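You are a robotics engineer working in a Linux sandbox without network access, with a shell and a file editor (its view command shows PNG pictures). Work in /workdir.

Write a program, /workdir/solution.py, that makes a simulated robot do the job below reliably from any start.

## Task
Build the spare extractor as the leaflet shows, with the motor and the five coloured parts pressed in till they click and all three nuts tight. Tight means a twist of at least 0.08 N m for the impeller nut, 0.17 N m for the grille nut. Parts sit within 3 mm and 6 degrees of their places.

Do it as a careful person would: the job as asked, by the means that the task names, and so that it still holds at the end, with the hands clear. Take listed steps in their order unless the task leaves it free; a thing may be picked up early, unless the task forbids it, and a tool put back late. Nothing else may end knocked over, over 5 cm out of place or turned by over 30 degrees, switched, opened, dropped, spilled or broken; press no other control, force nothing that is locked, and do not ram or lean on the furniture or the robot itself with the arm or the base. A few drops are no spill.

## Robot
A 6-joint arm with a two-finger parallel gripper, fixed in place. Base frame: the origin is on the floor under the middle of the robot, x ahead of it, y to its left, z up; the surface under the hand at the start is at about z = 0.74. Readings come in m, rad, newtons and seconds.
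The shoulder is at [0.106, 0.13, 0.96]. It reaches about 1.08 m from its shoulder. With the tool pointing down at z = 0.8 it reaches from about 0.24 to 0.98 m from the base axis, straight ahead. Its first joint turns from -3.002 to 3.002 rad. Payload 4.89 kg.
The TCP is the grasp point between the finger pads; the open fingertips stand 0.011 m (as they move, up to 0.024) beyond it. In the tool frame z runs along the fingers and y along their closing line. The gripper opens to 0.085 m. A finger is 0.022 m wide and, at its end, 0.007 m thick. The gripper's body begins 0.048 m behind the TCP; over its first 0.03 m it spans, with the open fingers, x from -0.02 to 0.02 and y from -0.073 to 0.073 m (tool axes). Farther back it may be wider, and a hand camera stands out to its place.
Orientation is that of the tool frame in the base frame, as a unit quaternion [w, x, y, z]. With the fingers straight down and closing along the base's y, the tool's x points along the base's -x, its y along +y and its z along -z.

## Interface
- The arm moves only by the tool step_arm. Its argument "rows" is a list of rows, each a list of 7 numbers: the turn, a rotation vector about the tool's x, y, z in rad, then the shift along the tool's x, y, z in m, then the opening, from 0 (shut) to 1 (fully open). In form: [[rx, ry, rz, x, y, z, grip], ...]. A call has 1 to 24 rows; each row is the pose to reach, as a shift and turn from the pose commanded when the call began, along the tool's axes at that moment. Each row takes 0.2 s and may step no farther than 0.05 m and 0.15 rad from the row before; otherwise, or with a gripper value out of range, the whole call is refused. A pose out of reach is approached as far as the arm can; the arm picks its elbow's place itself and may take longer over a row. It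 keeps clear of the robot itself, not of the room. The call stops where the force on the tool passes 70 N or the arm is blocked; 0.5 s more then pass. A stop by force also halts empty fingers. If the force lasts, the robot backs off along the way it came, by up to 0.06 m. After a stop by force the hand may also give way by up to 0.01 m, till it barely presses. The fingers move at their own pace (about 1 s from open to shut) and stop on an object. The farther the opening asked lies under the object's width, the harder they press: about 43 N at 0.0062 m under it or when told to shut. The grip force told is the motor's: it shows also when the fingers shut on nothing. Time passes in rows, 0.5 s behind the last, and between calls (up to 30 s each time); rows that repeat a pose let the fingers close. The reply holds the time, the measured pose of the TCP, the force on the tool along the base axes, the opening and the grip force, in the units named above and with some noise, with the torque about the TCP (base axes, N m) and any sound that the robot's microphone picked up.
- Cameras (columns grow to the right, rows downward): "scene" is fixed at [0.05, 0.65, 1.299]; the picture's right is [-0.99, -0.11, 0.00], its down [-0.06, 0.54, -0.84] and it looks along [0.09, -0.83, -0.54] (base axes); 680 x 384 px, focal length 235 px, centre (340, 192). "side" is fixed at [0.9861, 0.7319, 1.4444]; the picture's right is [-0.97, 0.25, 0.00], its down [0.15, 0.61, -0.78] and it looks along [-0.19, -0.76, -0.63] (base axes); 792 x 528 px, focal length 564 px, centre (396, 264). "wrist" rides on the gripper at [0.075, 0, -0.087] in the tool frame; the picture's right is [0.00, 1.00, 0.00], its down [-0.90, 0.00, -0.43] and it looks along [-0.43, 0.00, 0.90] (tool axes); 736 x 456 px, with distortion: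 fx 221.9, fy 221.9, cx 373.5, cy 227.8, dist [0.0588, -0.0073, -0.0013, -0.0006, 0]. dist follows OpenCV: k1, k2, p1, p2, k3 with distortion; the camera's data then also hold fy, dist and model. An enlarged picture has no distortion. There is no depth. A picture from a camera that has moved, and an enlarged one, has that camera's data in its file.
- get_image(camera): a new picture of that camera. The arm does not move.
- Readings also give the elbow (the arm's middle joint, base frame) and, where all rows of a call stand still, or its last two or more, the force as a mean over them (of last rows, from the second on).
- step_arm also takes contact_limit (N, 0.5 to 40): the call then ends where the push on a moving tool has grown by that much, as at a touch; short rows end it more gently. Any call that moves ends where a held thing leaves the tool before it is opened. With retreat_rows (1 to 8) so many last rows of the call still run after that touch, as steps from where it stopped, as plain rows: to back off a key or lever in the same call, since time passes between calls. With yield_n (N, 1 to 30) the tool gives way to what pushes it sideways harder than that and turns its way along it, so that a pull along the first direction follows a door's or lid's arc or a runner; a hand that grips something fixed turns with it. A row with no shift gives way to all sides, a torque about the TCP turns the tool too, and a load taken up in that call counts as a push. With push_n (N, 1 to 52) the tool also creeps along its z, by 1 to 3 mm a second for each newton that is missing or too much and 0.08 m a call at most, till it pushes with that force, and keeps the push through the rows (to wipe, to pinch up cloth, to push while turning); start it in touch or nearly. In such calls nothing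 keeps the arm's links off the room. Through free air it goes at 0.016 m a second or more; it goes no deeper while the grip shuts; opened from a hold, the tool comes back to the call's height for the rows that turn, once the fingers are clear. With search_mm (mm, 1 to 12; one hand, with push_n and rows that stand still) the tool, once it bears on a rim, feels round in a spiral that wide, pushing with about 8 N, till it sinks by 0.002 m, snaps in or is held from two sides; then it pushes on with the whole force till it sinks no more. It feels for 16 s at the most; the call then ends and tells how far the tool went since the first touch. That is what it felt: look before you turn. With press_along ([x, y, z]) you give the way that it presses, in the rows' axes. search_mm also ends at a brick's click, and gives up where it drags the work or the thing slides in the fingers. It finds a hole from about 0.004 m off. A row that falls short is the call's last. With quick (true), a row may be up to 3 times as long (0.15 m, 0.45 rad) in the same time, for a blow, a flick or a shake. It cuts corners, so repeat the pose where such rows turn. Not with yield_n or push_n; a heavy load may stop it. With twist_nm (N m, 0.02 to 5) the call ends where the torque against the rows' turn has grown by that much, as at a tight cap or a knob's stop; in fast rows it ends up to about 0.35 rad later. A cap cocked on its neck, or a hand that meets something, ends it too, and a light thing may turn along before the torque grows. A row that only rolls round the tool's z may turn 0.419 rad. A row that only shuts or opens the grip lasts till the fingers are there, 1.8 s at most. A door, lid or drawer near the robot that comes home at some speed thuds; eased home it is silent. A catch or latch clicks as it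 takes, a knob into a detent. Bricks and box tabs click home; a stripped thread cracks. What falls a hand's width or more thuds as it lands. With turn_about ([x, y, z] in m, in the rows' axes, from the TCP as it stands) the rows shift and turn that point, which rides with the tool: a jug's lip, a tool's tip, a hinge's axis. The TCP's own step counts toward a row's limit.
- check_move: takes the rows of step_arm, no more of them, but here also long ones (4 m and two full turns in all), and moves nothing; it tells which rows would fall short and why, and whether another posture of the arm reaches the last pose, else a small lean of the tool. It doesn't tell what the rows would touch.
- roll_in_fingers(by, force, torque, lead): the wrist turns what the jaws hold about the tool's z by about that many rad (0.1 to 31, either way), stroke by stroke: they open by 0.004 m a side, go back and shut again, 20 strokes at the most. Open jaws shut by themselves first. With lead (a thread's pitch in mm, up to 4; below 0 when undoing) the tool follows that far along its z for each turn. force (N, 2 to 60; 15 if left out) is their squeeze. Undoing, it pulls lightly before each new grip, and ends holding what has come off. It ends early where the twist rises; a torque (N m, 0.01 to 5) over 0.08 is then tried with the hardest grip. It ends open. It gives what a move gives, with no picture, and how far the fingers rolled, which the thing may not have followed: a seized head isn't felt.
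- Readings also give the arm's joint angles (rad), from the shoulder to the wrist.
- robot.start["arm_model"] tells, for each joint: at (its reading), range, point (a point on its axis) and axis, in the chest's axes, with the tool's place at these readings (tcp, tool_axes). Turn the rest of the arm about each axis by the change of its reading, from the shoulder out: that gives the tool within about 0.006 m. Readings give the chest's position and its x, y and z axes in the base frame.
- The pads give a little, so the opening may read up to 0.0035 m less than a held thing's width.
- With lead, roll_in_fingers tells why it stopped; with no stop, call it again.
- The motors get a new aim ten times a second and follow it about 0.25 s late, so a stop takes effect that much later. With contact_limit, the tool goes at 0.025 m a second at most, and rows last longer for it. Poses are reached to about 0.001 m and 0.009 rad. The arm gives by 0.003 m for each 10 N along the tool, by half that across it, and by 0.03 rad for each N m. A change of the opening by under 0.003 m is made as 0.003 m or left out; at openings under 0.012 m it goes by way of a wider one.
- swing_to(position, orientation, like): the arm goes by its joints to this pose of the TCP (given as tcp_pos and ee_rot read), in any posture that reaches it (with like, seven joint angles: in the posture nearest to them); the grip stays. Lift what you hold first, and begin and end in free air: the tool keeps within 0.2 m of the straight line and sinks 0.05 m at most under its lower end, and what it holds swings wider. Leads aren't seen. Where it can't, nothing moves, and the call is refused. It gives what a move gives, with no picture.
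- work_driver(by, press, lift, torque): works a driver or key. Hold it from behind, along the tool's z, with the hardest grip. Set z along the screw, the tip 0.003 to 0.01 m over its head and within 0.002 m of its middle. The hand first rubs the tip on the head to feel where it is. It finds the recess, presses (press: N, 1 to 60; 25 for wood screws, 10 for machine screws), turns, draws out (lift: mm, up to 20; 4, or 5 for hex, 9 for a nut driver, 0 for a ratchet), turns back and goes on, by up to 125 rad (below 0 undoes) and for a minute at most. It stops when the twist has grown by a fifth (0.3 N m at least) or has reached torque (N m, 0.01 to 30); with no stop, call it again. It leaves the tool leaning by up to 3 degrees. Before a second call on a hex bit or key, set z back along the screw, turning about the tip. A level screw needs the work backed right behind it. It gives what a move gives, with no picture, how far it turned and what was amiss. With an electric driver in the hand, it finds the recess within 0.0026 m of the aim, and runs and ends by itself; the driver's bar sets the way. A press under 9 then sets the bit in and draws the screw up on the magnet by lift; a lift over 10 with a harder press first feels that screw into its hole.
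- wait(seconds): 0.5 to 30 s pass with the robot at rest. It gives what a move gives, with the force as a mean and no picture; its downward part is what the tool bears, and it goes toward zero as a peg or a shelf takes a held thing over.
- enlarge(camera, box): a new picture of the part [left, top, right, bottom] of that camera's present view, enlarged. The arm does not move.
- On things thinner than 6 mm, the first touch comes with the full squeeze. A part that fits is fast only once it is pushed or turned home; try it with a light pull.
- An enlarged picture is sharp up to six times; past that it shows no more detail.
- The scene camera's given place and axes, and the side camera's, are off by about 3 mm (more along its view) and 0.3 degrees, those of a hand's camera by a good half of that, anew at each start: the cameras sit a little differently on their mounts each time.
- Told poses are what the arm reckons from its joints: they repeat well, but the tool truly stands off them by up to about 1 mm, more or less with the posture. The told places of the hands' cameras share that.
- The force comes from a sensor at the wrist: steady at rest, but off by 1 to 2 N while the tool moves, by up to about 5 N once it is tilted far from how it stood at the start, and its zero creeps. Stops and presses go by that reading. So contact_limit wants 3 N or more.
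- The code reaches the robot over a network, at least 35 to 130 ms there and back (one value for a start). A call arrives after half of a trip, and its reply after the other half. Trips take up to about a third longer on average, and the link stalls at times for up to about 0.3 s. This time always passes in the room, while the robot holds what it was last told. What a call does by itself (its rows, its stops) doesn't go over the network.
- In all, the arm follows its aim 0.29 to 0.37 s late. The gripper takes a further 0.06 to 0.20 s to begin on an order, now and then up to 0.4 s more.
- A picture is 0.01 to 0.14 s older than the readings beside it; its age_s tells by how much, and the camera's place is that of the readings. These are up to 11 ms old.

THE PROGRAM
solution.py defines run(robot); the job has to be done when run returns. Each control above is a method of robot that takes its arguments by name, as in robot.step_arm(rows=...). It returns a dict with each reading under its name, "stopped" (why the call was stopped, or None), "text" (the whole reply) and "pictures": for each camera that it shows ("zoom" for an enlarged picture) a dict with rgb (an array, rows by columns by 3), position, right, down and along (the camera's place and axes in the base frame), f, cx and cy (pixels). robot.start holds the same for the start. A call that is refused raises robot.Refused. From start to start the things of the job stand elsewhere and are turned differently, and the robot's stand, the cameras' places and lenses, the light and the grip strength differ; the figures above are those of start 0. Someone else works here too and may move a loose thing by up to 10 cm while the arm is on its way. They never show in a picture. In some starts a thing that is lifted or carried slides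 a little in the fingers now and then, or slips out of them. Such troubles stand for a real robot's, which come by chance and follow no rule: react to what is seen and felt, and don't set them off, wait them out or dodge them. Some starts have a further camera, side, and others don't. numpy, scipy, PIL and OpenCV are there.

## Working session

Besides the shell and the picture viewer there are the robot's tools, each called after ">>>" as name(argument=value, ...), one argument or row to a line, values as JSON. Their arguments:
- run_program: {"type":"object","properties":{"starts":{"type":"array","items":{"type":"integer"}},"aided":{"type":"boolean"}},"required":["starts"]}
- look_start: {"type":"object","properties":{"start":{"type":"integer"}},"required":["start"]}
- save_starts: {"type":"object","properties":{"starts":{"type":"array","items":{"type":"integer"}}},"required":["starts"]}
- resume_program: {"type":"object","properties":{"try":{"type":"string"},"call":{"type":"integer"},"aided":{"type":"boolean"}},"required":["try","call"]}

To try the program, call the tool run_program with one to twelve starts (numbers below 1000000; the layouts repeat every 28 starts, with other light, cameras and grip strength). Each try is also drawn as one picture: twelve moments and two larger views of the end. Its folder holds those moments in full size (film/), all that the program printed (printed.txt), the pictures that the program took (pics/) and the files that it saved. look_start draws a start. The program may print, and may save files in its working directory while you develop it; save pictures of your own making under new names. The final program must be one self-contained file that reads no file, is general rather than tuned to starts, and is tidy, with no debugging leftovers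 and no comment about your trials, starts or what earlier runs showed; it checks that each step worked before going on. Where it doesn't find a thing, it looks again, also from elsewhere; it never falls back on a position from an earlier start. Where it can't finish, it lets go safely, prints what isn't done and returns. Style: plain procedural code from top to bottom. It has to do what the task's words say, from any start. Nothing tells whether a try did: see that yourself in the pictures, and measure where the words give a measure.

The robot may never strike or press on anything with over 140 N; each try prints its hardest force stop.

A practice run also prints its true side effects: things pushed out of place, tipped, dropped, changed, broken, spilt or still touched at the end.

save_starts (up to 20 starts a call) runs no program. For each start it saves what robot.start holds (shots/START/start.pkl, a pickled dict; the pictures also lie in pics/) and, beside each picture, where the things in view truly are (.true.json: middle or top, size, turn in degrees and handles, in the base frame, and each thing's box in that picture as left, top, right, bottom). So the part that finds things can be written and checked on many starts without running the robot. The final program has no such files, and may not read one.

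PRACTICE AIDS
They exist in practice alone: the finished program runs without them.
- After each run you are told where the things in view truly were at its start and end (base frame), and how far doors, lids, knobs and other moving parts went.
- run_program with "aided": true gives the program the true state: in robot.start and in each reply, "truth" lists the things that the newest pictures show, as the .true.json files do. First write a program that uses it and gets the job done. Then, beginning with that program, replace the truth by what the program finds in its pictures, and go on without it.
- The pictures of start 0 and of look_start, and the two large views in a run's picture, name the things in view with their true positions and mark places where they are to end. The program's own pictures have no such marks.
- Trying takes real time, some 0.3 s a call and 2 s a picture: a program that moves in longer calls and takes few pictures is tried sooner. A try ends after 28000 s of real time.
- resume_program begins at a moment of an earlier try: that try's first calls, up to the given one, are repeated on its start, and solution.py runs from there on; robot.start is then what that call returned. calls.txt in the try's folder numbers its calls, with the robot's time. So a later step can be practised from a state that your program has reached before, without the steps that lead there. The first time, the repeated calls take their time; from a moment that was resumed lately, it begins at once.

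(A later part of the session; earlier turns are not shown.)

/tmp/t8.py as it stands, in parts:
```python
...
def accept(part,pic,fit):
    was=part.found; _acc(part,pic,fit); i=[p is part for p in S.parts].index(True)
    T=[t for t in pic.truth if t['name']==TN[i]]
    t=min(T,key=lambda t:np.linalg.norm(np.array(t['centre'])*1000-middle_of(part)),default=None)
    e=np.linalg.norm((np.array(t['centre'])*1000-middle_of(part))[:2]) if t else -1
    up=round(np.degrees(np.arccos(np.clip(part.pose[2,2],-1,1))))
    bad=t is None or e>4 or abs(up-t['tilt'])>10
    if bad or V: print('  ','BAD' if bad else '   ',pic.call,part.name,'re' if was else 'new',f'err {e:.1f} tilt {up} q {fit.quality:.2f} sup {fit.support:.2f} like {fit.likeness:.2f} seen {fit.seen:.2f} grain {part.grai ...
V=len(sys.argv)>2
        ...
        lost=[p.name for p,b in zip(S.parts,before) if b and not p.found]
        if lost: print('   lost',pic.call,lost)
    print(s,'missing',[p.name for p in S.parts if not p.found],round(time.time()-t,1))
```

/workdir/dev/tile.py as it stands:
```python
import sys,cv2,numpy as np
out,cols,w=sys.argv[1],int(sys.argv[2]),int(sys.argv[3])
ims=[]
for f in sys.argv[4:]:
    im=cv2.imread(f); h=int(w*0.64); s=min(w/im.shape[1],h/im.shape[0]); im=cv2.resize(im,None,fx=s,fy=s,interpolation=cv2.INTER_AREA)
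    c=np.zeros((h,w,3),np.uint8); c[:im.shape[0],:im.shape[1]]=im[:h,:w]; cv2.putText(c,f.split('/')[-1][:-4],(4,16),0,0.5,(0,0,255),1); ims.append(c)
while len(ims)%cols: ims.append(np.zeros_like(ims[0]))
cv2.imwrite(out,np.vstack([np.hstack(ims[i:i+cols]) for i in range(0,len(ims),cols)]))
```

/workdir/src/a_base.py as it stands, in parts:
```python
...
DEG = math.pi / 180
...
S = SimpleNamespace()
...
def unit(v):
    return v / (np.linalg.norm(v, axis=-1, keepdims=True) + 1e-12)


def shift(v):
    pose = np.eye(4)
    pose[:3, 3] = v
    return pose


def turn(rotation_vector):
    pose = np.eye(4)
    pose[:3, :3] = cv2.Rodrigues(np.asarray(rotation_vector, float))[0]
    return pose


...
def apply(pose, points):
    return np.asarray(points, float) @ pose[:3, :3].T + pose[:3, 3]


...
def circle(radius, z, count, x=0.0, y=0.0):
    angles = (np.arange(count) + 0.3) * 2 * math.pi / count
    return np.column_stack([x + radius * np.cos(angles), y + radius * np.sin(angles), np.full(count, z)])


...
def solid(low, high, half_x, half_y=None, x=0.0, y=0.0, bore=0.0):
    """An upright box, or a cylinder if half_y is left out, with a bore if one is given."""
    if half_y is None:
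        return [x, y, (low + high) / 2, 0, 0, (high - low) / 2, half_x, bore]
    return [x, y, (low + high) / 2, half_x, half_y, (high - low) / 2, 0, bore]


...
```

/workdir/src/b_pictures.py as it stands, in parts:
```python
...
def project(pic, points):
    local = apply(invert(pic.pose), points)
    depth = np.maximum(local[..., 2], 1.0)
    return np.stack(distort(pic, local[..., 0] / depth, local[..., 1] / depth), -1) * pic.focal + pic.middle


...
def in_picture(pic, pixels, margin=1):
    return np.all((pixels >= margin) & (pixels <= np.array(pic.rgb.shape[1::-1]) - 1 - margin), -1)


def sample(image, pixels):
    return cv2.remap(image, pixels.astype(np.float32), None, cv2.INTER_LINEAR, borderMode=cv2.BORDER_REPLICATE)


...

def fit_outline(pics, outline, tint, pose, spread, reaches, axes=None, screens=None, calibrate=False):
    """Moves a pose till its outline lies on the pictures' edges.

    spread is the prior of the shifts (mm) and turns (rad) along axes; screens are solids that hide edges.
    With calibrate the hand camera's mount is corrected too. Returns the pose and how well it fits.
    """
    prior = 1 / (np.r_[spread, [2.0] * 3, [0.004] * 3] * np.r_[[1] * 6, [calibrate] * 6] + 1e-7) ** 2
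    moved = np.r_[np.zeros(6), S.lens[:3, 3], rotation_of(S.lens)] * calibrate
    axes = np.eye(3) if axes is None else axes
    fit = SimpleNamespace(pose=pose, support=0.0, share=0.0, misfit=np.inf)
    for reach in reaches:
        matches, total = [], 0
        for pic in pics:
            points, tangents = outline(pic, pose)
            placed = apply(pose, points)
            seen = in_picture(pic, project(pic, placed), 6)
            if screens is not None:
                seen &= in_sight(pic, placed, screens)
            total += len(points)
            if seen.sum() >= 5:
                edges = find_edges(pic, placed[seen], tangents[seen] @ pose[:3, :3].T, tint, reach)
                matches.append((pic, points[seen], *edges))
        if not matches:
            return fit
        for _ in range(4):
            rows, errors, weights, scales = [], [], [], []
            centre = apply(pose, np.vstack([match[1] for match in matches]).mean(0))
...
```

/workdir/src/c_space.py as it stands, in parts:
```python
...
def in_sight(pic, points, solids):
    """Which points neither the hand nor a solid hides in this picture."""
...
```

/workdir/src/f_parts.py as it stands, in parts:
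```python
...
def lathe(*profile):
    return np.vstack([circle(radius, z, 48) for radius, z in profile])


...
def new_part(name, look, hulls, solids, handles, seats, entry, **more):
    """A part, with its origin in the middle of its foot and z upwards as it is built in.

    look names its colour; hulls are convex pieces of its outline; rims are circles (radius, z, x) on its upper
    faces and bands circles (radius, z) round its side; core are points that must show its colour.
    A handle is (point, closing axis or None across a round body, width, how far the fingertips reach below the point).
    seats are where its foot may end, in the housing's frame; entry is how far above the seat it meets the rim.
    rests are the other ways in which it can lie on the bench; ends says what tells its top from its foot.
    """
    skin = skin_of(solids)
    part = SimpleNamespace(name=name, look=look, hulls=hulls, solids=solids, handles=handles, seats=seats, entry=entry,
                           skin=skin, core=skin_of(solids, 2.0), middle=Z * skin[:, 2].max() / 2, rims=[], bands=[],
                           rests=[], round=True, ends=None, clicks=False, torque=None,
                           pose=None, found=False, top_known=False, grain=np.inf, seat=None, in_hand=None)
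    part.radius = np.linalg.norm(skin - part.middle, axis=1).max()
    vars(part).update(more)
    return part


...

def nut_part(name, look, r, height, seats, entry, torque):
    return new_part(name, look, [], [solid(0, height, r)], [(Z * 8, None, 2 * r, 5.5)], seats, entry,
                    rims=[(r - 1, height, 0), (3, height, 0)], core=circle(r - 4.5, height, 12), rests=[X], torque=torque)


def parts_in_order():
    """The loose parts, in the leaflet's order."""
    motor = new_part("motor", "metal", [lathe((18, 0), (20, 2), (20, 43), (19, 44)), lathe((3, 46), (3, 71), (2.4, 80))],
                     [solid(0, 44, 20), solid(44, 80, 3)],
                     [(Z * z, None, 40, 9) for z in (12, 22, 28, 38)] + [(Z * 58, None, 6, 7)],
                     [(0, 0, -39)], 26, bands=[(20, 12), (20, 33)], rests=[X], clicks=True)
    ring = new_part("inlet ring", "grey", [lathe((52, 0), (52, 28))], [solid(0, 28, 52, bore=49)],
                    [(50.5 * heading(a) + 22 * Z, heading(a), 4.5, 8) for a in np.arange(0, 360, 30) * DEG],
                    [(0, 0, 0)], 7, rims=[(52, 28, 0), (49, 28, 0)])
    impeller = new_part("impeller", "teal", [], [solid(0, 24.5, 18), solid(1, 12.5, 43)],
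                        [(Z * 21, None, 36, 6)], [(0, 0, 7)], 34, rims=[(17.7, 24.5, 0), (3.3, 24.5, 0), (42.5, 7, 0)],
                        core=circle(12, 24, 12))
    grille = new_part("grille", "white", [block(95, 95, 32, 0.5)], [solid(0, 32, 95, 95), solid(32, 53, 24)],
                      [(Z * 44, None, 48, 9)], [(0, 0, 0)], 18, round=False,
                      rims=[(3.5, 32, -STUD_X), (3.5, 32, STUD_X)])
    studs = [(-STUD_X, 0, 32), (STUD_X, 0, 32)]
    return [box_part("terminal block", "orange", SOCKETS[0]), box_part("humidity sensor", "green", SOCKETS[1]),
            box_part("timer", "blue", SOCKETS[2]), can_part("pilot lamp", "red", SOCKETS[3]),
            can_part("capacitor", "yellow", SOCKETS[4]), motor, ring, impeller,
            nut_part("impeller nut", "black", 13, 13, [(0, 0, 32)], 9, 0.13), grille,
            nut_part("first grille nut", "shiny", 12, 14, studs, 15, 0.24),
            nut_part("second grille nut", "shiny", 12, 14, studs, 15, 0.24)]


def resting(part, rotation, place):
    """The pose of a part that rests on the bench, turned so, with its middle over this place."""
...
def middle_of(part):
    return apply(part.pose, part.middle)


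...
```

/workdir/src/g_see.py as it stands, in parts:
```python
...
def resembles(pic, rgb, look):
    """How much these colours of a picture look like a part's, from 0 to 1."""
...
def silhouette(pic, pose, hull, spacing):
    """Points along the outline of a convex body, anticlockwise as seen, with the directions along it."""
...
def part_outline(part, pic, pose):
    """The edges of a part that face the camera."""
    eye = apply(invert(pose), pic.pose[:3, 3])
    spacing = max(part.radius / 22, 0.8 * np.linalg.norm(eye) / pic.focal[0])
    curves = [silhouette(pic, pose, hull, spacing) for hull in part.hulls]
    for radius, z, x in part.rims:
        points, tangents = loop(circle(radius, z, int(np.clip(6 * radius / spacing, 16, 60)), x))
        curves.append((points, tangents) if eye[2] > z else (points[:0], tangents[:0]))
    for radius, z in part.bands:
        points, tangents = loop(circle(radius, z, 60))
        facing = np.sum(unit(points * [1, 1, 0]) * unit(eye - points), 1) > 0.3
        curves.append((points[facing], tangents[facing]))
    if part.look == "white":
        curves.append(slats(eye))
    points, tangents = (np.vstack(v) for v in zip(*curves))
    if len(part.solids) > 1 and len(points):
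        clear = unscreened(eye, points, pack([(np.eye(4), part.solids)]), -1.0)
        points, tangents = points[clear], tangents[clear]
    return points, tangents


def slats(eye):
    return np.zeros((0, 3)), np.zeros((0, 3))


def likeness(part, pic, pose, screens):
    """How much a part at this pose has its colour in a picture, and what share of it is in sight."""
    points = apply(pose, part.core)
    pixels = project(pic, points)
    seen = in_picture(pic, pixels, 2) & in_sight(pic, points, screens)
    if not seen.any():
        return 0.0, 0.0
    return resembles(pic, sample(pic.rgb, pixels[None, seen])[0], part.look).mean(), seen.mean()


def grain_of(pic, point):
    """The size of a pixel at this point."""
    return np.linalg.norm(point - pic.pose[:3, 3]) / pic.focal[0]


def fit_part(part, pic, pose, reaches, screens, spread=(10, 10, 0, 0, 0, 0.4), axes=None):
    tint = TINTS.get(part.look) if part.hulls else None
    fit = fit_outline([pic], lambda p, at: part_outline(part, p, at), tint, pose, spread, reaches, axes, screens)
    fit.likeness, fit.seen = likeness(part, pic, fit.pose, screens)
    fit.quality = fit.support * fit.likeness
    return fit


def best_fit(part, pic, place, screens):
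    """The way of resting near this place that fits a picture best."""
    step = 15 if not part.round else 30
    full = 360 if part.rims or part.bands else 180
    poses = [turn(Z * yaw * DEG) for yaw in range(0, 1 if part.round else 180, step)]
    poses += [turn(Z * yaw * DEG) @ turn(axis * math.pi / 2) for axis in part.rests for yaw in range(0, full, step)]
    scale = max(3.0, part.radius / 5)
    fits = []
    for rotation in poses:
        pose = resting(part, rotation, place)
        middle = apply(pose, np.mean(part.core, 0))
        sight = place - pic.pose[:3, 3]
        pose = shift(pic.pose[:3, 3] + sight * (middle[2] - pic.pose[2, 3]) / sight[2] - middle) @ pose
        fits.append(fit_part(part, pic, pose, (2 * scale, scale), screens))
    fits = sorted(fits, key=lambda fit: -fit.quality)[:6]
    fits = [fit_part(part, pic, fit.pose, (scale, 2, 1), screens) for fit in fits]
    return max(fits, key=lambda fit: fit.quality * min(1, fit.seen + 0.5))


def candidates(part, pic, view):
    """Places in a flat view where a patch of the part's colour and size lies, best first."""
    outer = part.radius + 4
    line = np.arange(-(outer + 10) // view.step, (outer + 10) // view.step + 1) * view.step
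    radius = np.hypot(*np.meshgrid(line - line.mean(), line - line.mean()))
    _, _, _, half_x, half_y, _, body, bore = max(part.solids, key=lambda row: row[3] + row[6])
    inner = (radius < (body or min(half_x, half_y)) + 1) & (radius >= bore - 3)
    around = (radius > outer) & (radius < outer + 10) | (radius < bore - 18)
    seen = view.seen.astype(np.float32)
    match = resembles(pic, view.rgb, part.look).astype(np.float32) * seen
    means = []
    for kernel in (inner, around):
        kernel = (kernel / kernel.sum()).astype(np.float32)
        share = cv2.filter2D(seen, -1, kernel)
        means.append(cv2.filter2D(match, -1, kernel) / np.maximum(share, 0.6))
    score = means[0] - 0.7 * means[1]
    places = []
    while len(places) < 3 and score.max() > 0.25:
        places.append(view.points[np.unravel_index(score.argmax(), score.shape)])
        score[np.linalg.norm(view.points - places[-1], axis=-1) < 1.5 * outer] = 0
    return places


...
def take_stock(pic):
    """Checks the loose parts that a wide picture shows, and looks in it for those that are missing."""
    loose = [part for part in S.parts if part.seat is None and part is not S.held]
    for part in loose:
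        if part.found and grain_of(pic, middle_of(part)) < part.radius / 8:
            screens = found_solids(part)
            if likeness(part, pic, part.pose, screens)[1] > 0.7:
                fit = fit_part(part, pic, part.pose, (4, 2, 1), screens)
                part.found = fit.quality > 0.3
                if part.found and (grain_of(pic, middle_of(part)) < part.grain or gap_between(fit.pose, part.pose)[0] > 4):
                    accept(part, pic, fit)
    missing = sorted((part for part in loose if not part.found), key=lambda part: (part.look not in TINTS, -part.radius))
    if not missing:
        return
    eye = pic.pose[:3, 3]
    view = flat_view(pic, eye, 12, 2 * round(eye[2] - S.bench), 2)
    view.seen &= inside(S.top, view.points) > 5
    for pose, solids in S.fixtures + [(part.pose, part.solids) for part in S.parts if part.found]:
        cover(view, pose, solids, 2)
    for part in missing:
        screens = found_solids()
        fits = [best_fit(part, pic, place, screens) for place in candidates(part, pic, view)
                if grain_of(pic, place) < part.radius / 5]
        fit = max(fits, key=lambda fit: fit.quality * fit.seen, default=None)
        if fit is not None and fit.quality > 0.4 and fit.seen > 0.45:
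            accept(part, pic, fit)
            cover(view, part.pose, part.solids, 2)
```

```bash
cd /workdir; python - <<'E'
p='/workdir/src/b_pictures.py'; s=open(p).read()
s=s.replace('''            placed = apply(pose, points)
            seen = in_picture(pic, project(pic, placed), 6)
            if screens is not None:
                seen &= in_sight(pic, placed, screens)
''','''            if not len(points):
                continue
            placed = apply(pose, points)
            seen = in_picture(pic, project(pic, placed), 6) & in_sight(pic, placed, screens)
''').replace('reaches, axes=None, screens=None, calibrate=False','reaches, screens, axes=None, calibrate=False')
open(p,'w').write(s)
p='/workdir/src/g_see.py'; s=open(p).read()
s=s.replace('spread, reaches, axes, screens)','spread, reaches, screens, axes)')
s=s.replace('grain_of(pic, place) < part.radius / 5','grain_of(pic, place) < 2').replace('grain_of(pic, middle_of(part)) < part.radius / 8','grain_of(pic, middle_of(part)) < 1.8')
open(p,'w').write(s)
E
python /tmp/t8.py "[1]" v 2>&1;  python /tmp/t8.py "[3,4,9,10,16,22,24]" 2>&1
```

```text
       39 capacitor new err 3.2 tilt 90 q 0.75 sup 0.77 like 0.97 seen 1.00 grain 1.9
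       39 pilot lamp new err 2.8 tilt 90 q 0.95 sup 0.95 like 1.00 seen 1.00 grain 1.6
       39 grille new err 3.5 tilt 0 q 0.89 sup 0.90 like 0.99 seen 0.73 grain 1.6
       39 first grille nut new err 2.6 tilt 0 q 0.90 sup 0.90 like 1.00 seen 1.00 grain 1.6
       42 capacitor re err 3.9 tilt 90 q 0.60 sup 0.70 like 0.87 seen 1.00 grain 1.5
       42 impeller new err 2.0 tilt 0 q 0.84 sup 0.84 like 1.00 seen 1.00 grain 1.8
       42 terminal block new err 3.8 tilt 90 q 0.87 sup 0.91 like 0.95 seen 1.00 grain 2.0
       42 motor new err 2.8 tilt 90 q 0.65 sup 0.72 like 0.90 seen 0.79 grain 1.5
       42 second grille nut new err 3.5 tilt 0 q 0.75 sup 0.75 like 1.00 seen 1.00 grain 1.6
       45 terminal block re err 2.6 tilt 90 q 0.77 sup 0.77 like 1.00 seen 1.00 grain 1.5
   BAD 45 timer new err 1.1 tilt 0 q 0.64 sup 0.65 like 0.97 seen 1.00 grain 1.6
       45 humidity sensor new err 1.8 tilt 90 q 0.91 sup 0.91 like 1.00 seen 1.00 grain 1.5
       45 inlet ring new err 2.3 tilt 0 q 0.70 sup 0.72 like 0.98 seen 0.82 grain 1.6
   BAD 45 impeller nut new err 6.8 tilt 90 q 0.57 sup 0.57 like 1.00 seen 1.00 grain 1.7
       49 terminal block re err 1.9 tilt 90 q 0.75 sup 0.75 like 1.00 seen 1.00 grain 0.9
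       49 humidity sensor re err 1.3 tilt 90 q 0.92 sup 0.92 like 1.00 seen 1.00 grain 0.7
   BAD 49 timer re err 1.7 tilt 0 q 0.51 sup 0.51 like 1.00 seen 1.00 grain 0.8
   BAD 49 impeller nut re err 4.4 tilt 90 q 0.61 sup 0.61 like 1.00 seen 0.92 grain 1.0
       52 capacitor re err 1.4 tilt 90 q 0.90 sup 0.90 like 1.00 seen 1.00 grain 0.7
       52 impeller re err 0.9 tilt 0 q 0.80 sup 0.80 like 1.00 seen 1.00 grain 1.6
       52 second grille nut re err 2.2 tilt 0 q 0.88 sup 0.88 like 1.00 seen 1.00 grain 1.0
       55 pilot lamp re err 1.7 tilt 90 q 0.83 sup 0.83 like 1.00 seen 1.00 grain 0.7
       58 motor re err 2.1 tilt 90 q 0.48 sup 0.61 like 0.78 seen 1.00 grain 0.8
       58 impeller re err 1.3 tilt 0 q 0.70 sup 0.70 like 1.00 seen 1.00 grain 1.0
       61 grille re err 1.5 tilt 0 q 0.62 sup 0.81 like 0.76 seen 0.72 grain 1.1
       61 first grille nut re err 1.5 tilt 0 q 0.65 sup 0.93 like 0.70 seen 1.00 grain 0.8
       64 second grille nut re err 1.2 tilt 0 q 0.92 sup 0.92 like 1.00 seen 1.00 grain 0.8
1 missing [] 9.7
   BAD 41 impeller nut new err 363.7 tilt 0 q 0.83 sup 0.94 like 0.88 seen 1.00 grain 1.7
   BAD 44 second grille nut new err 182.9 tilt 90 q 0.73 sup 0.77 like 0.94 seen 1.00 grain 1.4
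   BAD 47 inlet ring new err 4.1 tilt 0 q 0.69 sup 0.71 like 0.97 seen 1.00 grain 1.5
   lost 47 ['impeller']
   lost 54 ['second grille nut']
   BAD 60 impeller new err 16.0 tilt 0 q 0.48 sup 0.48 like 1.00 seen 1.00 grain 1.2
   BAD 63 impeller nut new err 327.3 tilt 0 q 0.41 sup 0.41 like 1.00 seen 1.00 grain 1.6
   BAD 66 impeller nut new err 246.1 tilt 90 q 0.99 sup 0.99 like 1.00 seen 1.00 grain 1.3
3 missing [] 13.6
   BAD 47 impeller nut new err 9.7 tilt 90 q 0.50 sup 0.50 like 1.00 seen 1.00 grain 1.6
   BAD 51 impeller nut re err 6.3 tilt 90 q 0.54 sup 0.54 like 1.00 seen 1.00 grain 1.2
   lost 57 ['first grille nut']
4 missing ['inlet ring', 'impeller'] 10.9
   BAD 51 impeller nut new err 525.7 tilt 90 q 0.52 sup 0.52 like 1.00 seen 1.00 grain 1.2
   BAD 54 motor new err 192.2 tilt 90 q 0.42 sup 0.43 like 0.98 seen 0.69 grain 1.1
9 missing ['impeller'] 12.6
   BAD 43 impeller new err 15.9 tilt 0 q 0.42 sup 0.42 like 1.00 seen 1.00 grain 1.8
   BAD 43 terminal block new err 0.7 tilt 0 q 0.71 sup 0.74 like 0.96 seen 1.00 grain 1.7
   BAD 43 motor new err 12.8 tilt 90 q 0.44 sup 0.48 like 0.92 seen 0.96 grain 1.5
   BAD 43 second grille nut new err 4.1 tilt 90 q 0.93 sup 0.93 like 1.00 seen 0.58 grain 1.8
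   BAD 46 terminal block re err 4.0 tilt 0 q 0.43 sup 0.49 like 0.88 seen 1.00 grain 1.8
10 missing ['timer', 'inlet ring'] 8.9
   BAD 40 impeller nut new err 9.8 tilt 90 q 0.51 sup 0.51 like 1.00 seen 1.00 grain 1.6
   BAD 46 timer new err 2.1 tilt 0 q 0.51 sup 0.51 like 0.99 seen 1.00 grain 1.7
   BAD 46 inlet ring new err 4.6 tilt 0 q 0.66 sup 0.66 like 0.99 seen 1.00 grain 1.6
   BAD 50 timer re err 2.9 tilt 0 q 0.47 sup 0.57 like 0.83 seen 1.00 grain 0.9
   BAD 56 impeller nut re err 4.4 tilt 90 q 0.60 sup 0.60 like 1.00 seen 1.00 grain 1.2
   BAD 62 timer re err 0.9 tilt 0 q 0.61 sup 0.65 like 0.93 seen 1.00 grain 0.9
16 missing [] 9.9
   BAD 44 impeller new err 11.4 tilt 0 q 0.41 sup 0.41 like 1.00 seen 1.00 grain 1.7
   BAD 47 impeller nut new err 9.7 tilt 90 q 0.55 sup 0.55 like 1.00 seen 1.00 grain 1.5
   BAD 51 impeller re err 15.1 tilt 0 q 0.32 sup 0.40 like 0.80 seen 0.83 grain 1.3
   lost 54 ['impeller']
   BAD 57 pilot lamp re err 24.7 tilt 90 q 0.87 sup 0.87 like 1.00 seen 1.00 grain 0.7
   lost 66 ['pilot lamp']
22 missing ['pilot lamp', 'impeller'] 10.7
   BAD 40 first grille nut new err 6.8 tilt 90 q 0.75 sup 0.75 like 1.00 seen 1.00 grain 1.9
   BAD 43 impeller new err 14.8 tilt 0 q 0.43 sup 0.43 like 1.00 seen 1.00 grain 1.7
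   BAD 43 impeller nut new err 8.1 tilt 90 q 0.61 sup 0.61 like 1.00 seen 1.00 grain 1.8
24 missing [] 10.4
```

```bash
cd /workdir; ls runs/006_start10 runs/011_start10 | head -70; ls runs/011_start10/pics | head -40
```

```text
runs/006_start10:
H0.pkl
H0.png
H0_0.pkl
H0_0.png
H0_1.pkl
H0_1.png
H0_2.pkl
H0_2.png
H0_3.pkl
H0_3.png
H1.pkl
H1.png
H1_0.pkl
H1_0.png
H1_1.pkl
H1_1.png
H1_2.pkl
H1_2.png
H1_3.pkl
H1_3.png
H2.pkl
H2.png
H2_0.pkl
H2_0.png
H2_1.pkl
H2_1.png
H2_2.pkl
H2_2.png
H2_3.pkl
H2_3.png
H3.pkl
H3.png
H3_0.pkl
H3_0.png
H3_1.pkl
H3_1.png
H3_2.pkl
H3_2.png
H3_3.pkl
H3_3.png
H4.pkl
H4.png
H4_0.pkl
H4_0.png
H4_1.pkl
H4_1.png
H4_2.pkl
H4_2.png
H4_3.pkl
H4_3.png
H5.pkl
H5.png
H5_0.pkl
H5_0.png
H5_1.pkl
H5_1.png
H5_2.pkl
H5_2.png
H5_3.pkl
H5_3.png
H6.pkl
H6.png
H6_0.pkl
H6_0.png
H6_1.pkl
H6_1.png
H6_2.pkl
H6_2.png
H6_3.pkl
298_side.json
298_side.png
306_side.json
306_side.png
331_side.json
331_side.png
333_wrist.json
333_wrist.png
334_zoom.json
334_zoom.png
335_side.json
335_side.png
351_wrist.json
351_wrist.png
352_zoom.json
352_zoom.png
356_side.json
356_side.png
369_side.json
369_side.png
370_side.json
370_side.png
374_wrist.json
374_wrist.png
375_zoom.json
375_zoom.png
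379_wrist.json
379_wrist.png
380_zoom.json
380_zoom.png
381_side.json
381_side.png
385_wrist.json
385_wrist.png
386_zoom.json
386_zoom.png
390_wrist.json
390_wrist.png
391_zoom.json
391_zoom.png
```

```bash
cd /workdir; ls runs/011_start10/pics/*zoom* runs/014_start10/pics/*zoom* runs/012_start10/pics/*zoom* 2>/dev/null | tr '\n' ' '; python dev/tile.py dev/a.png 4 450 $(ls runs/011_start10/pics/*zoom.png runs/012_start10/pics/*zoom.png runs/013_start10/pics/*zoom.png runs/014_start10/pics/*zoom.png 2>/dev/null | head -20)
```

```text
runs/011_start10/pics/334_zoom.json runs/011_start10/pics/334_zoom.png runs/011_start10/pics/352_zoom.json runs/011_start10/pics/352_zoom.png runs/011_start10/pics/375_zoom.json runs/011_start10/pics/375_zoom.png runs/011_start10/pics/380_zoom.json runs/011_start10/pics/380_zoom.png runs/011_start10/pics/386_zoom.json runs/011_start10/pics/386_zoom.png runs/011_start10/pics/391_zoom.json runs/011_start10/pics/391_zoom.png runs/011_start10/pics/397_zoom.json runs/011_start10/pics/397_zoom.png runs/011_start10/pics/403_zoom.json runs/011_start10/pics/403_zoom.png runs/011_start10/pics/409_zoom.json runs/011_start10/pics/409_zoom.png runs/011_start10/pics/414_zoom.json runs/011_start10/pics/414_zoom.png runs/011_start10/pics/420_zoom.json runs/011_start10/pics/420_zoom.png runs/011_start10/pics/425_zoom.json runs/011_start10/pics/425_zoom.png runs/012_start10/pics/456_zoom.json runs/012_start10/pics/456_zoom.png runs/012_start10/pics/473_zoom.json runs/012_start10/pics/473_zoom.png runs/012_start10/pics/507_zoom.json runs/012_start10/pics/507_zoom.png runs/012_start10/pics/533_zoom.json runs/012_start10/pics/533_zoom.png runs/012_start10/pics/541_zoom.json runs/012_start10/pics/541_zoom.png runs/014_start10/pics/581_zoom.json runs/014_start10/pics/581_zoom.png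 runs/014_start10/pics/591_zoom.json runs/014_start10/pics/591_zoom.png runs/014_start10/pics/611_zoom.json runs/014_start10/pics/611_zoom.png runs/014_start10/pics/633_zoom.json runs/014_start10/pics/633_zoom.png runs/014_start10/pics/655_zoom.json runs/014_start10/pics/655_zoom.png 
```

View /workdir/dev/a.png

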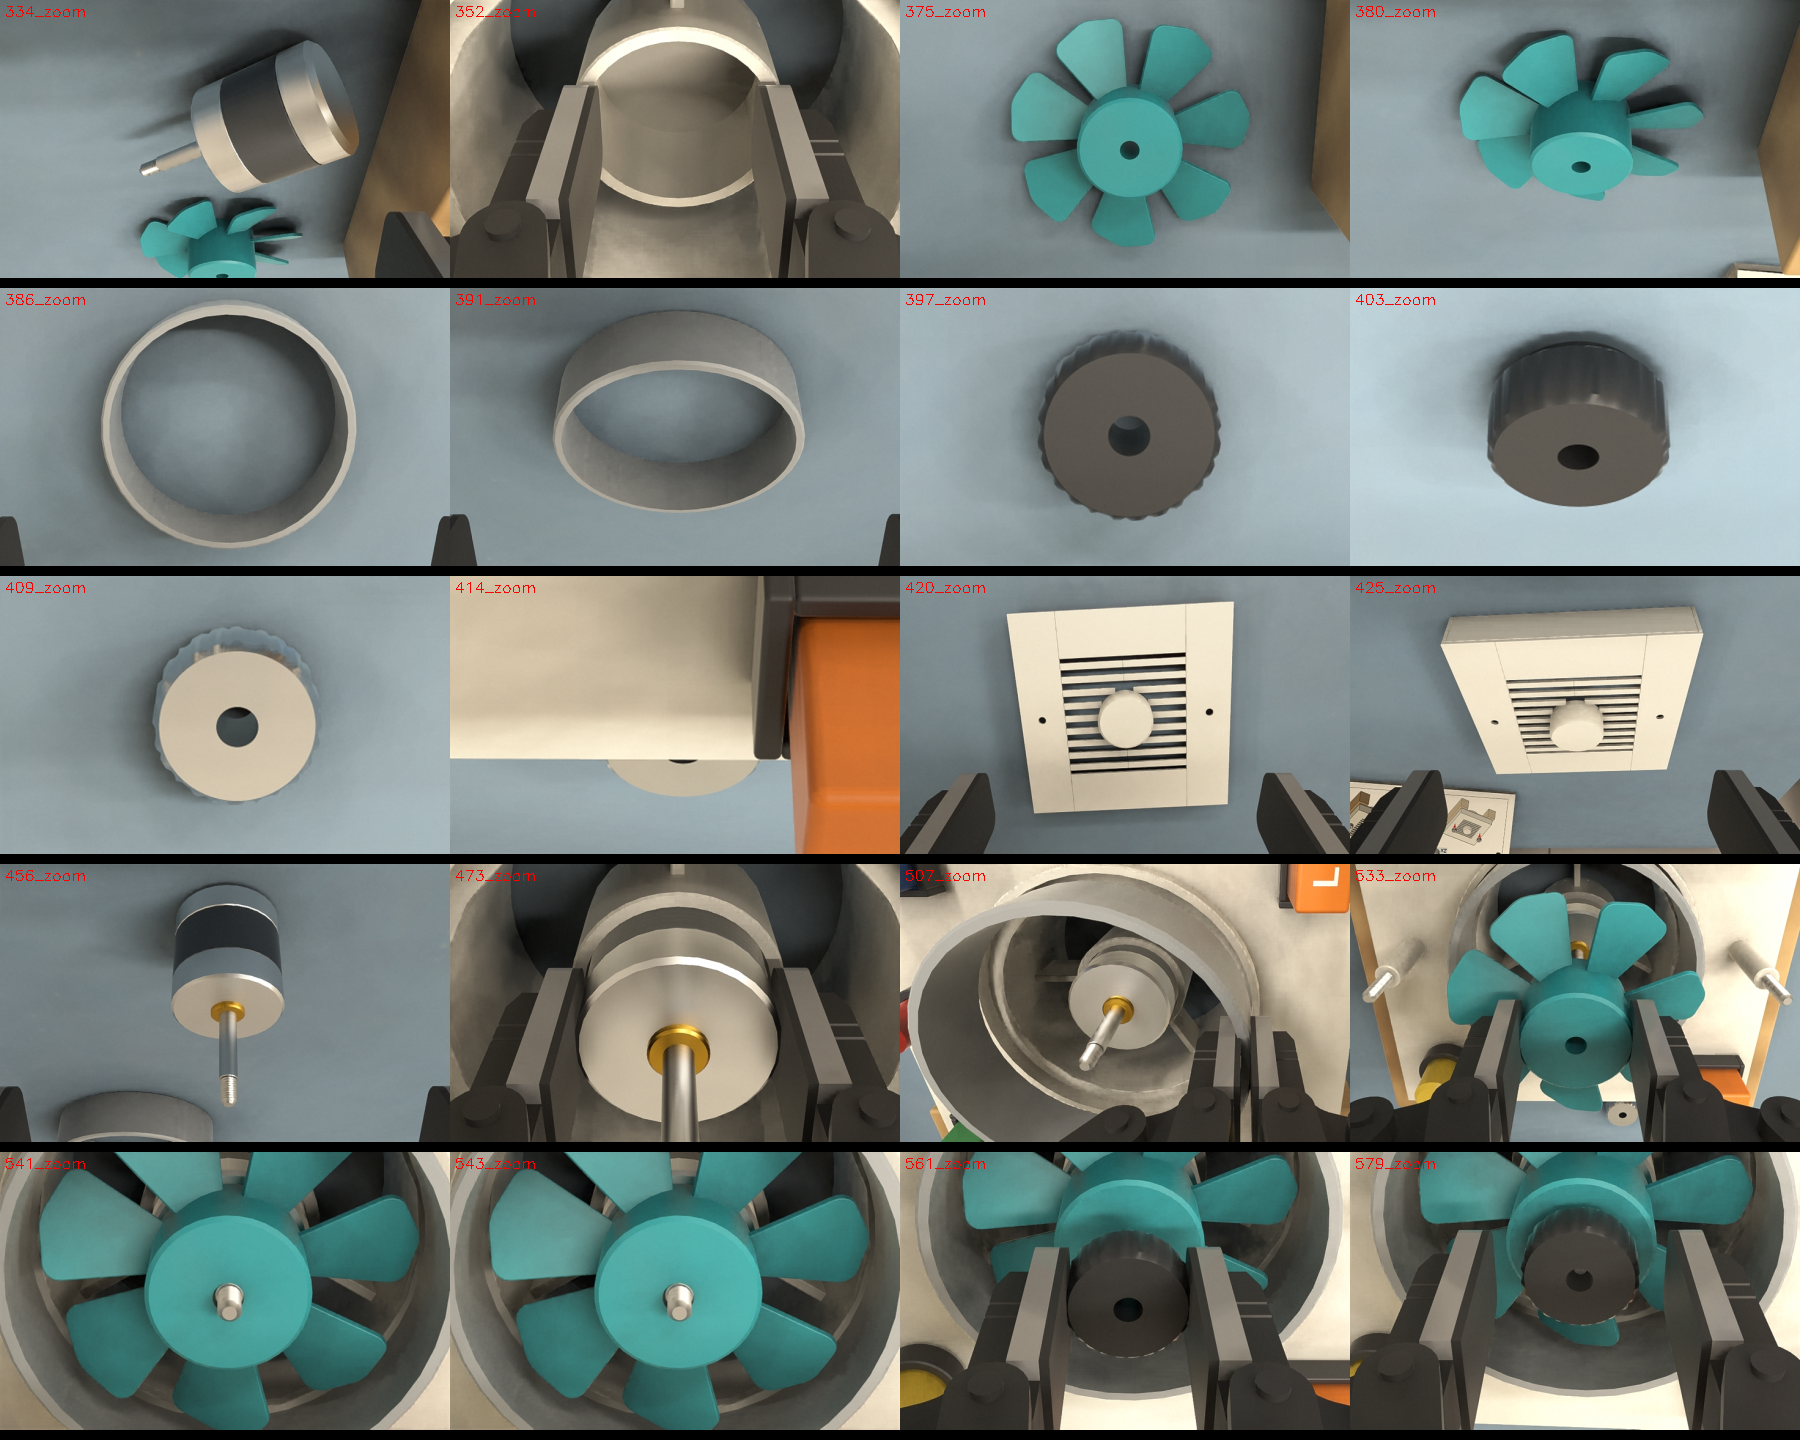

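```bash
cd /workdir; python - <<'E'
p='/workdir/src/g_see.py'; s=open(p).read()
s=s.replace('''    if part.look == "white":
        curves.append(slats(eye))
''','').replace('''def slats(eye):
    return np.zeros((0, 3)), np.zeros((0, 3))


''','')
a=s.index('def likeness('); b=s.index('def grain_of')
s=s[:a]+'''def likeness(part, pic, points, screens):
    """How much these points have a part's colour in a picture, and what share of them is in sight."""
    pixels = project(pic, points)
    seen = in_picture(pic, pixels, 2) & in_sight(pic, points, screens)
    if not seen.any():
        return 0.0, 0.0
    return resembles(pic, sample(pic.rgb, pixels[None, seen])[0], part.look).mean(), seen.mean()


def surroundings(part, pic, pose):
    """Points of the bench that show just outside a part."""
    eye = pic.pose[:3, 3]
    points, tangents = silhouette(pic, pose, part.skin, part.radius / 6)
    sight = unit(apply(pose, points) - eye)
    outward = unit(np.cross(sight, tangents @ pose[:3, :3].T))
    sight = apply(pose, points) + outward * (2 + 1.5 * grain_of(pic, pose[:3, 3])) - eye
    return eye + sight * (S.bench - eye[2]) / np.minimum(sight[:, 2:], -1)


'''+s[b:]
s=s.replace('''    fit.likeness, fit.seen = likeness(part, pic, fit.pose, screens)
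    fit.quality = fit.support * fit.likeness
''','''    fit.likeness, fit.seen = likeness(part, pic, apply(fit.pose, part.core), screens)
    fit.outside = likeness(part, pic, surroundings(part, pic, fit.pose), screens)[0]
    fit.quality = fit.support * fit.likeness * (1 - 0.7 * fit.outside)
''').replace('if likeness(part, pic, part.pose, screens)[1]','if likeness(part, pic, apply(part.pose, part.core), screens)[1]')
a=s.index('def best_fit('); b=s.index('def candidates')
s=s[:a]+'''def best_fit(part, pic, place, screens):
    """The way of resting that fits a picture best, for a part whose middle shows in front of this place."""
    eye, scale = pic.pose[:3, 3], float(np.clip(part.radius / 6, 3, 12))
    yaws = np.arange(0, 360 if part.bands else 180, 22.5 if part.round else 15) * DEG
    ways = [(np.eye(4), yaws[:1] if part.round else yaws)] + [(turn(axis * math.pi / 2), yaws) for axis in part.rests]
    best = []
    for rest, angles in ways:
        fits = []
        for yaw in angles:
            pose = resting(part, turn(Z * yaw) @ rest, place)
            patch = apply(pose, part.patch)
            pose = shift(eye + (place - eye) * (patch[2] - eye[2]) / (place[2] - eye[2]) - patch) @ pose
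            fits.append(fit_part(part, pic, pose, (2 * scale, scale), screens))
        best += sorted(fits, key=lambda fit: -fit.quality)[:4]
    fits = [fit_part(part, pic, fit.pose, (scale, 2, 1), screens) for fit in best]
    return max(fits, key=lambda fit: fit.quality * min(1, fit.seen + 0.5))


'''+s[b:]
open(p,'w').write(s)
p='/workdir/src/f_parts.py'; s=open(p).read()
s=s.replace('''    part.radius = np.linalg.norm(skin - part.middle, axis=1).max()
''','''    part.radius, part.patch = np.linalg.norm(skin - part.middle, axis=1).max(), part.middle
''').replace('core are points that must show its colour.','core are points that must show its colour, around patch.')
s=s.replace('bands=[(20, 12), (20, 33)], rests','bands=[(20, 12), (20, 33)], patch=22 * Z, rests')
a=s.index('def nut_part'); b=s.index('def parts_in_order')
s=s[:a]+'''def nut_part(name, look, r, height, seats, entry, torque):
    """A knurled nut; a shiny one mirrors the bench in its side, so that only its face shows."""
    sides = dict(patch=Z * height) if look == "shiny" else dict(rests=[X])
    hulls = [] if look == "shiny" else [lathe((r - 0.3, 0.5), (r - 0.3, height - 0.7))]
    return new_part(name, look, hulls, [solid(0, height, r)], [(Z * 8, None, 2 * r, 5.5)], seats, entry, torque=torque,
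                    rims=[(r - 1, height, 0), (3, height, 0)], core=circle(r - 4.5, height - 1, 12), **sides)


'''+s[b:]
open(p,'w').write(s)
E
sed -i 's/like {fit.likeness:.2f}/like {fit.likeness:.2f} out {fit.outside:.2f}/; s/e>4 or/e>5 or/' /tmp/t8.py; python /tmp/t8.py "[1,3,4,9,10,16,22,24]" 2>&1
```

```text
   BAD 45 timer new err 1.1 tilt 0 q 0.64 sup 0.65 like 0.97 out 0.00 seen 1.00 grain 1.6
   BAD 49 timer re err 1.7 tilt 0 q 0.51 sup 0.51 like 1.00 out 0.00 seen 1.00 grain 0.8
1 missing [] 10.8
   BAD 41 impeller nut new err 361.3 tilt 90 q 0.56 sup 0.66 like 0.92 out 0.10 seen 1.00 grain 1.7
   lost 47 ['impeller']
   lost 63 ['impeller nut']
3 missing ['motor', 'impeller nut'] 16.2
   lost 57 ['first grille nut']
4 missing ['inlet ring'] 12.2
   BAD 51 impeller nut new err 524.6 tilt 90 q 0.46 sup 0.69 like 1.00 out 0.48 seen 1.00 grain 1.2
9 missing ['motor'] 14.2
   BAD 43 terminal block new err 0.6 tilt 0 q 0.71 sup 0.74 like 0.96 out 0.00 seen 1.00 grain 1.7
   BAD 46 terminal block re err 4.0 tilt 0 q 0.41 sup 0.50 like 0.88 out 0.10 seen 1.00 grain 1.8
10 missing ['timer', 'inlet ring', 'second grille nut'] 9.4
   BAD 46 timer new err 2.3 tilt 0 q 0.54 sup 0.54 like 1.00 out 0.00 seen 1.00 grain 1.7
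   BAD 50 timer re err 2.9 tilt 0 q 0.46 sup 0.57 like 0.83 out 0.01 seen 1.00 grain 0.9
   BAD 62 timer re err 0.9 tilt 0 q 0.61 sup 0.65 like 0.93 out 0.00 seen 1.00 grain 0.9
16 missing [] 12.0
   BAD 57 pilot lamp re err 24.7 tilt 90 q 0.87 sup 0.87 like 1.00 out 0.00 seen 1.00 grain 0.7
   lost 66 ['pilot lamp']
22 missing ['pilot lamp'] 10.6
   BAD 43 impeller nut new err 4.1 tilt 90 q 0.94 sup 0.94 like 1.00 out 0.00 seen 1.00 grain 1.8
24 missing [] 10.6
```

```bash
cd /workdir; cat >> dev/rp.py <<'E'
def crop(g,pic,part,pose,size=240,text=''):
    pts,_=g['part_outline'](part,pic,pose); px=g['project'](pic,g['apply'](pose,pts)); c=g['project'](pic,g['apply'](pose,part.middle))
    h=max(14,1.7*part.radius/g['grain_of'](pic,pose[:3,3])); k=size/(2*h)
    M=np.array([[k,0,size/2-k*c[0]],[0,k,size/2-k*c[1]]]); im=cv2.warpAffine(pic.rgb,M,(size,size))[...,::-1].clip(0,255).astype(np.uint8).copy()
    for p in px@M[:,:2].T+M[:,2]: cv2.circle(im,(int(round(p[0])),int(round(p[1]))),1,(255,0,255),-1)
    cv2.putText(im,text,(2,12),0,.42,(0,255,255),1); return im
def sheet(ims,cols,out='/workdir/dev/a.png'):
    ims=list(ims); ims+=[ims[0]*0]*(-len(ims)%cols)
    cv2.imwrite(out,np.vstack([np.hstack(ims[i:i+cols]) for i in range(0,len(ims),cols)]))
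E
python - <<'E'
s=open('/tmp/t8.py').read()
s=s.replace("    if bad or V:","    if bad: IM.append(crop(globals(),pic,part,part.pose,text=f'{s} {pic.call} {part.name} {fit.quality:.2f}'))\n    if bad or V:").replace("V=len","IM=[];V=len")
s=s.replace("        if lost: print('   lost',pic.call,lost)","        for p in S.parts:\n            if p.name in lost: IM.append(crop(globals(),pic,p,p.pose,text=f'{s} {pic.call} lost {p.name}'))")
s+="sheet(IM,6)\n"
open('/tmp/t8.py','w').write(s)
E
python /tmp/t8.py "[1,3,4,9,10,16,22,24]" >/dev/null
```

```text
(no output)
```

View /workdir/dev/a.png

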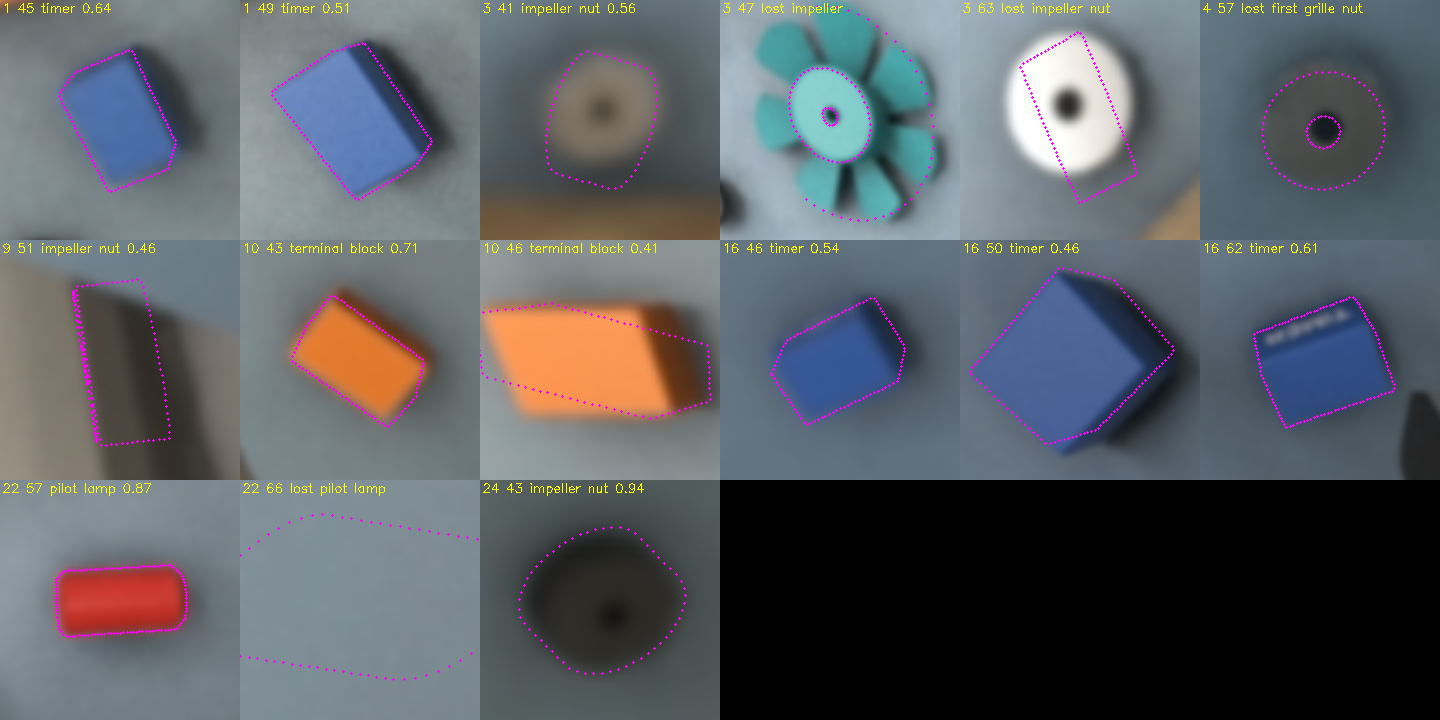

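```bash
cd /workdir; ls runs/014_start10 | head -20; ls runs; grep -n "roll" runs/014_start10/calls.txt | cut -c1-260 | head; cat runs/014_start10/printed.txt | cut -c1-420 | tail -32
```

```text
calls.txt
film
film.png
pics
printed.txt
solution.py
003_start0
004_start0
005_start0
006_start10
007_start10
008_start10
009_start10
010_start10
011_start10
012_start10
013_start10
014_start10
015_start10
016_start1
016_start22
016_start24
016_start3
016_start4
016_start9
017_start1
017_start10
017_start16
017_start22
017_start24
017_start3
017_start4
017_start9
510:510 700.0 s roll_in_fingers
512:512 729.8 s roll_in_fingers
514:514 759.6 s roll_in_fingers
516:516 790.0 s roll_in_fingers
518:518 821.0 s roll_in_fingers
520:520 850.7 s roll_in_fingers
527:527 870.0 s roll_in_fingers
529:529 882.7 s roll_in_fingers
575:575 989.9 s roll_in_fingers
596:596 1077.2 s roll_in_fingers
{'name': 'impeller nut', 'centre': [0.53, 0.2, 0.838], 'size': [0.026, 0.026, 0.013], 'yaw': -94.0, 'tilt': 0, 'foot_top_z': [0.831, 0.844]}
roll t 882.7 p [0.5298, 0.2005, 0.8597] F [0.9, 0.0, 0.3] T [-0.01, 0.13, 0.01] w 0.0384 0.1 e [0.1 0.5 0. ] [ 0.0087  0.0065 -1.3995] ['mean force: [0.89, -0.06, 0.3]', 'fingers rolled: 0.017', 'strokes: 2', 'stopped: the twist at the wrist rose to the torque asked for']
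dz [0.1        0.4        3.13145751]
{'name': 'impeller nut', 'centre': [0.53, 0.2, 0.838], 'size': [0.026, 0.026, 0.013], 'yaw': -94.0, 'tilt': 0, 'foot_top_z': [0.831, 0.844]}
==== grille
{'name': 'fan grille', 'centre': [0.591, 0.601, 0.766], 'size': [0.19, 0.19, 0.053], 'yaw': -87.0, 'tilt': 0, 'foot_top_z': [0.74, 0.793]}
at t 891.9 p [0.5914, 0.6011, 0.7964] F [0.6, 0.5, 0.1] T [-0.08, 0.08, 0.02] w 0.0685 0.1 e [0.4  0.1  0.32] [0. 0. 0.] []
grille t 893.9 p [0.5913, 0.601, 0.7966] F [0.6, 0.5, 0.1] T [-0.02, 0.17, 0.05] w 0.048 25.6 e [0.3  0.   0.52] [-0.0018 -0.008   0.002 ] ['mean force: [0.66, 0.56, 0.36]']
lifted t 895.1 p [0.5914, 0.6008, 0.8462] F [0.6, 0.2, -1.8] T [-0.03, 0.08, 0.0] w 0.048 25.8 e [ 0.4  -0.2   0.12] [-0.0018 -0.008   0.    ] []
{'name': 'fan grille', 'centre': [0.591, 0.6, 0.816], 'size': [0.19, 0.19, 0.053], 'yaw': -87.0, 'tilt': 0, 'foot_top_z': [0.79, 0.843]}
stopped stopped in row 1: the force on the tool changed by as much as was asked; the commanded pose now lies on the row's line, as far along as the tool got
touch t 905.1 p [0.5299, 0.2, 0.8558] F [1.3, 0.3, 0.3] T [0.01, 0.27, 0.04] w 0.048 24.9 e [0. 0. 0.] [0. 0. 0.] ["stopped in row 1: the force on the tool changed by as much as was asked; the commanded pose now lies on the row's line, as far along as the tool got"]
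dz [ 0.2        -0.1         0.71673087]
{'name': 'fan grille', 'centre': [0.529, 0.2, 0.825], 'size': [0.19, 0.19, 0.053], 'yaw': -90.0, 'tilt': 0, 'foot_top_z': [0.799, 0.852]}
==== nut
at t 915.4 p [0.6819, 0.2343, 0.766] F [0.6, 0.3, 0.2] T [-0.04, 0.1, 0.0] w 0.0425 0.1 e [-0.1  -0.7   0.32] [-0.002 -0.     0.002] []
nut t 917.3 p [0.6819, 0.2342, 0.766] F [0.5, 0.2, 0.3] T [-0.04, 0.08, 0.01] w 0.0236 21.6 e [-0.1  -0.8   0.32] [-0.002 -0.     0.002] ['mean force: [0.53, 0.25, 0.18]']
stopped stopped in row 1: the force on the tool changed by as much as was asked; the commanded pose now lies on the row's line, as far along as the tool got
touch t 926.5 p [0.5297, 0.1244, 0.8628] F [0.8, 0.7, 0.6] T [-0.03, 0.14, 0.03] w 0.0232 21.0 e [0. 0. 0.] [0. 0. 0.] ["stopped in row 1: the force on the tool changed by as much as was asked; the commanded pose now lies on the row's line, as far along as the tool got"]
dz [0.         0.3        6.11666912]
roll t 989.9 p [0.53, 0.1241, 0.8618] F [0.5, 0.8, 0.5] T [-0.13, 0.08, 0.0] w 0.0353 0.0 e [ 0.3 -0.3 -1. ] [-0.0152 -0.0051 -2.6175] ['mean force: [0.57, 0.74, 0.24]', 'fingers rolled: 18.326', 'strokes: 7']
dz [0.3        0.         5.11666912]
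[[0.53, 0.124, 0.841], [0.419, 0.027, 0.747]]
==== nut
at t 1001.9 p [0.4189, 0.0273, 0.7661] F [0.3, 0.5, 0.0] T [-0.08, 0.05, 0.01] w 0.0425 0.1 e [-0.1   0.3   0.42] [ 0.    -0.002  0.   ] []
nut t 1003.9 p [0.4189, 0.0273, 0.7662] F [0.8, 0.8, 0.3] T [-0.12, 0.11, 0.01] w 0.0236 21.6 e [-0.1   0.3   0.52] [0. 0. 0.] ['mean force: [0.53, 0.69, 0.45]']
stopped stopped in row 1: the force on the tool changed by as much as was asked; the commanded pose now lies on the row's line, as far along as the tool got
touch t 1013.9 p [0.5299, 0.2763, 0.8628] F [1.1, 0.8, -0.1] T [-0.11, 0.1, 0.03] w 0.0236 21.6 e [0. 0. 0.] [0. 0. 0.] ["stopped in row 1: the force on the tool changed by as much as was asked; the commanded pose now lies on the row's line, as far along as the tool got"]
dz [0.2        0.2        6.11666912]
roll t 1077.2 p [0.5303, 0.2765, 0.8615] F [0.9, 1.3, 0.3] T [-0.21, 0.14, 0.01] w 0.0353 0.0 e [ 0.4  0.2 -1.3] [-0.0133  0.0072 -2.2818] ['mean force: [0.9, 1.18, 0.18]', 'fingers rolled: 17.977', 'strokes: 7']
dz [0.6        0.4        4.81666912]
[[0.53, 0.124, 0.841], [0.53, 0.276, 0.841]]
```

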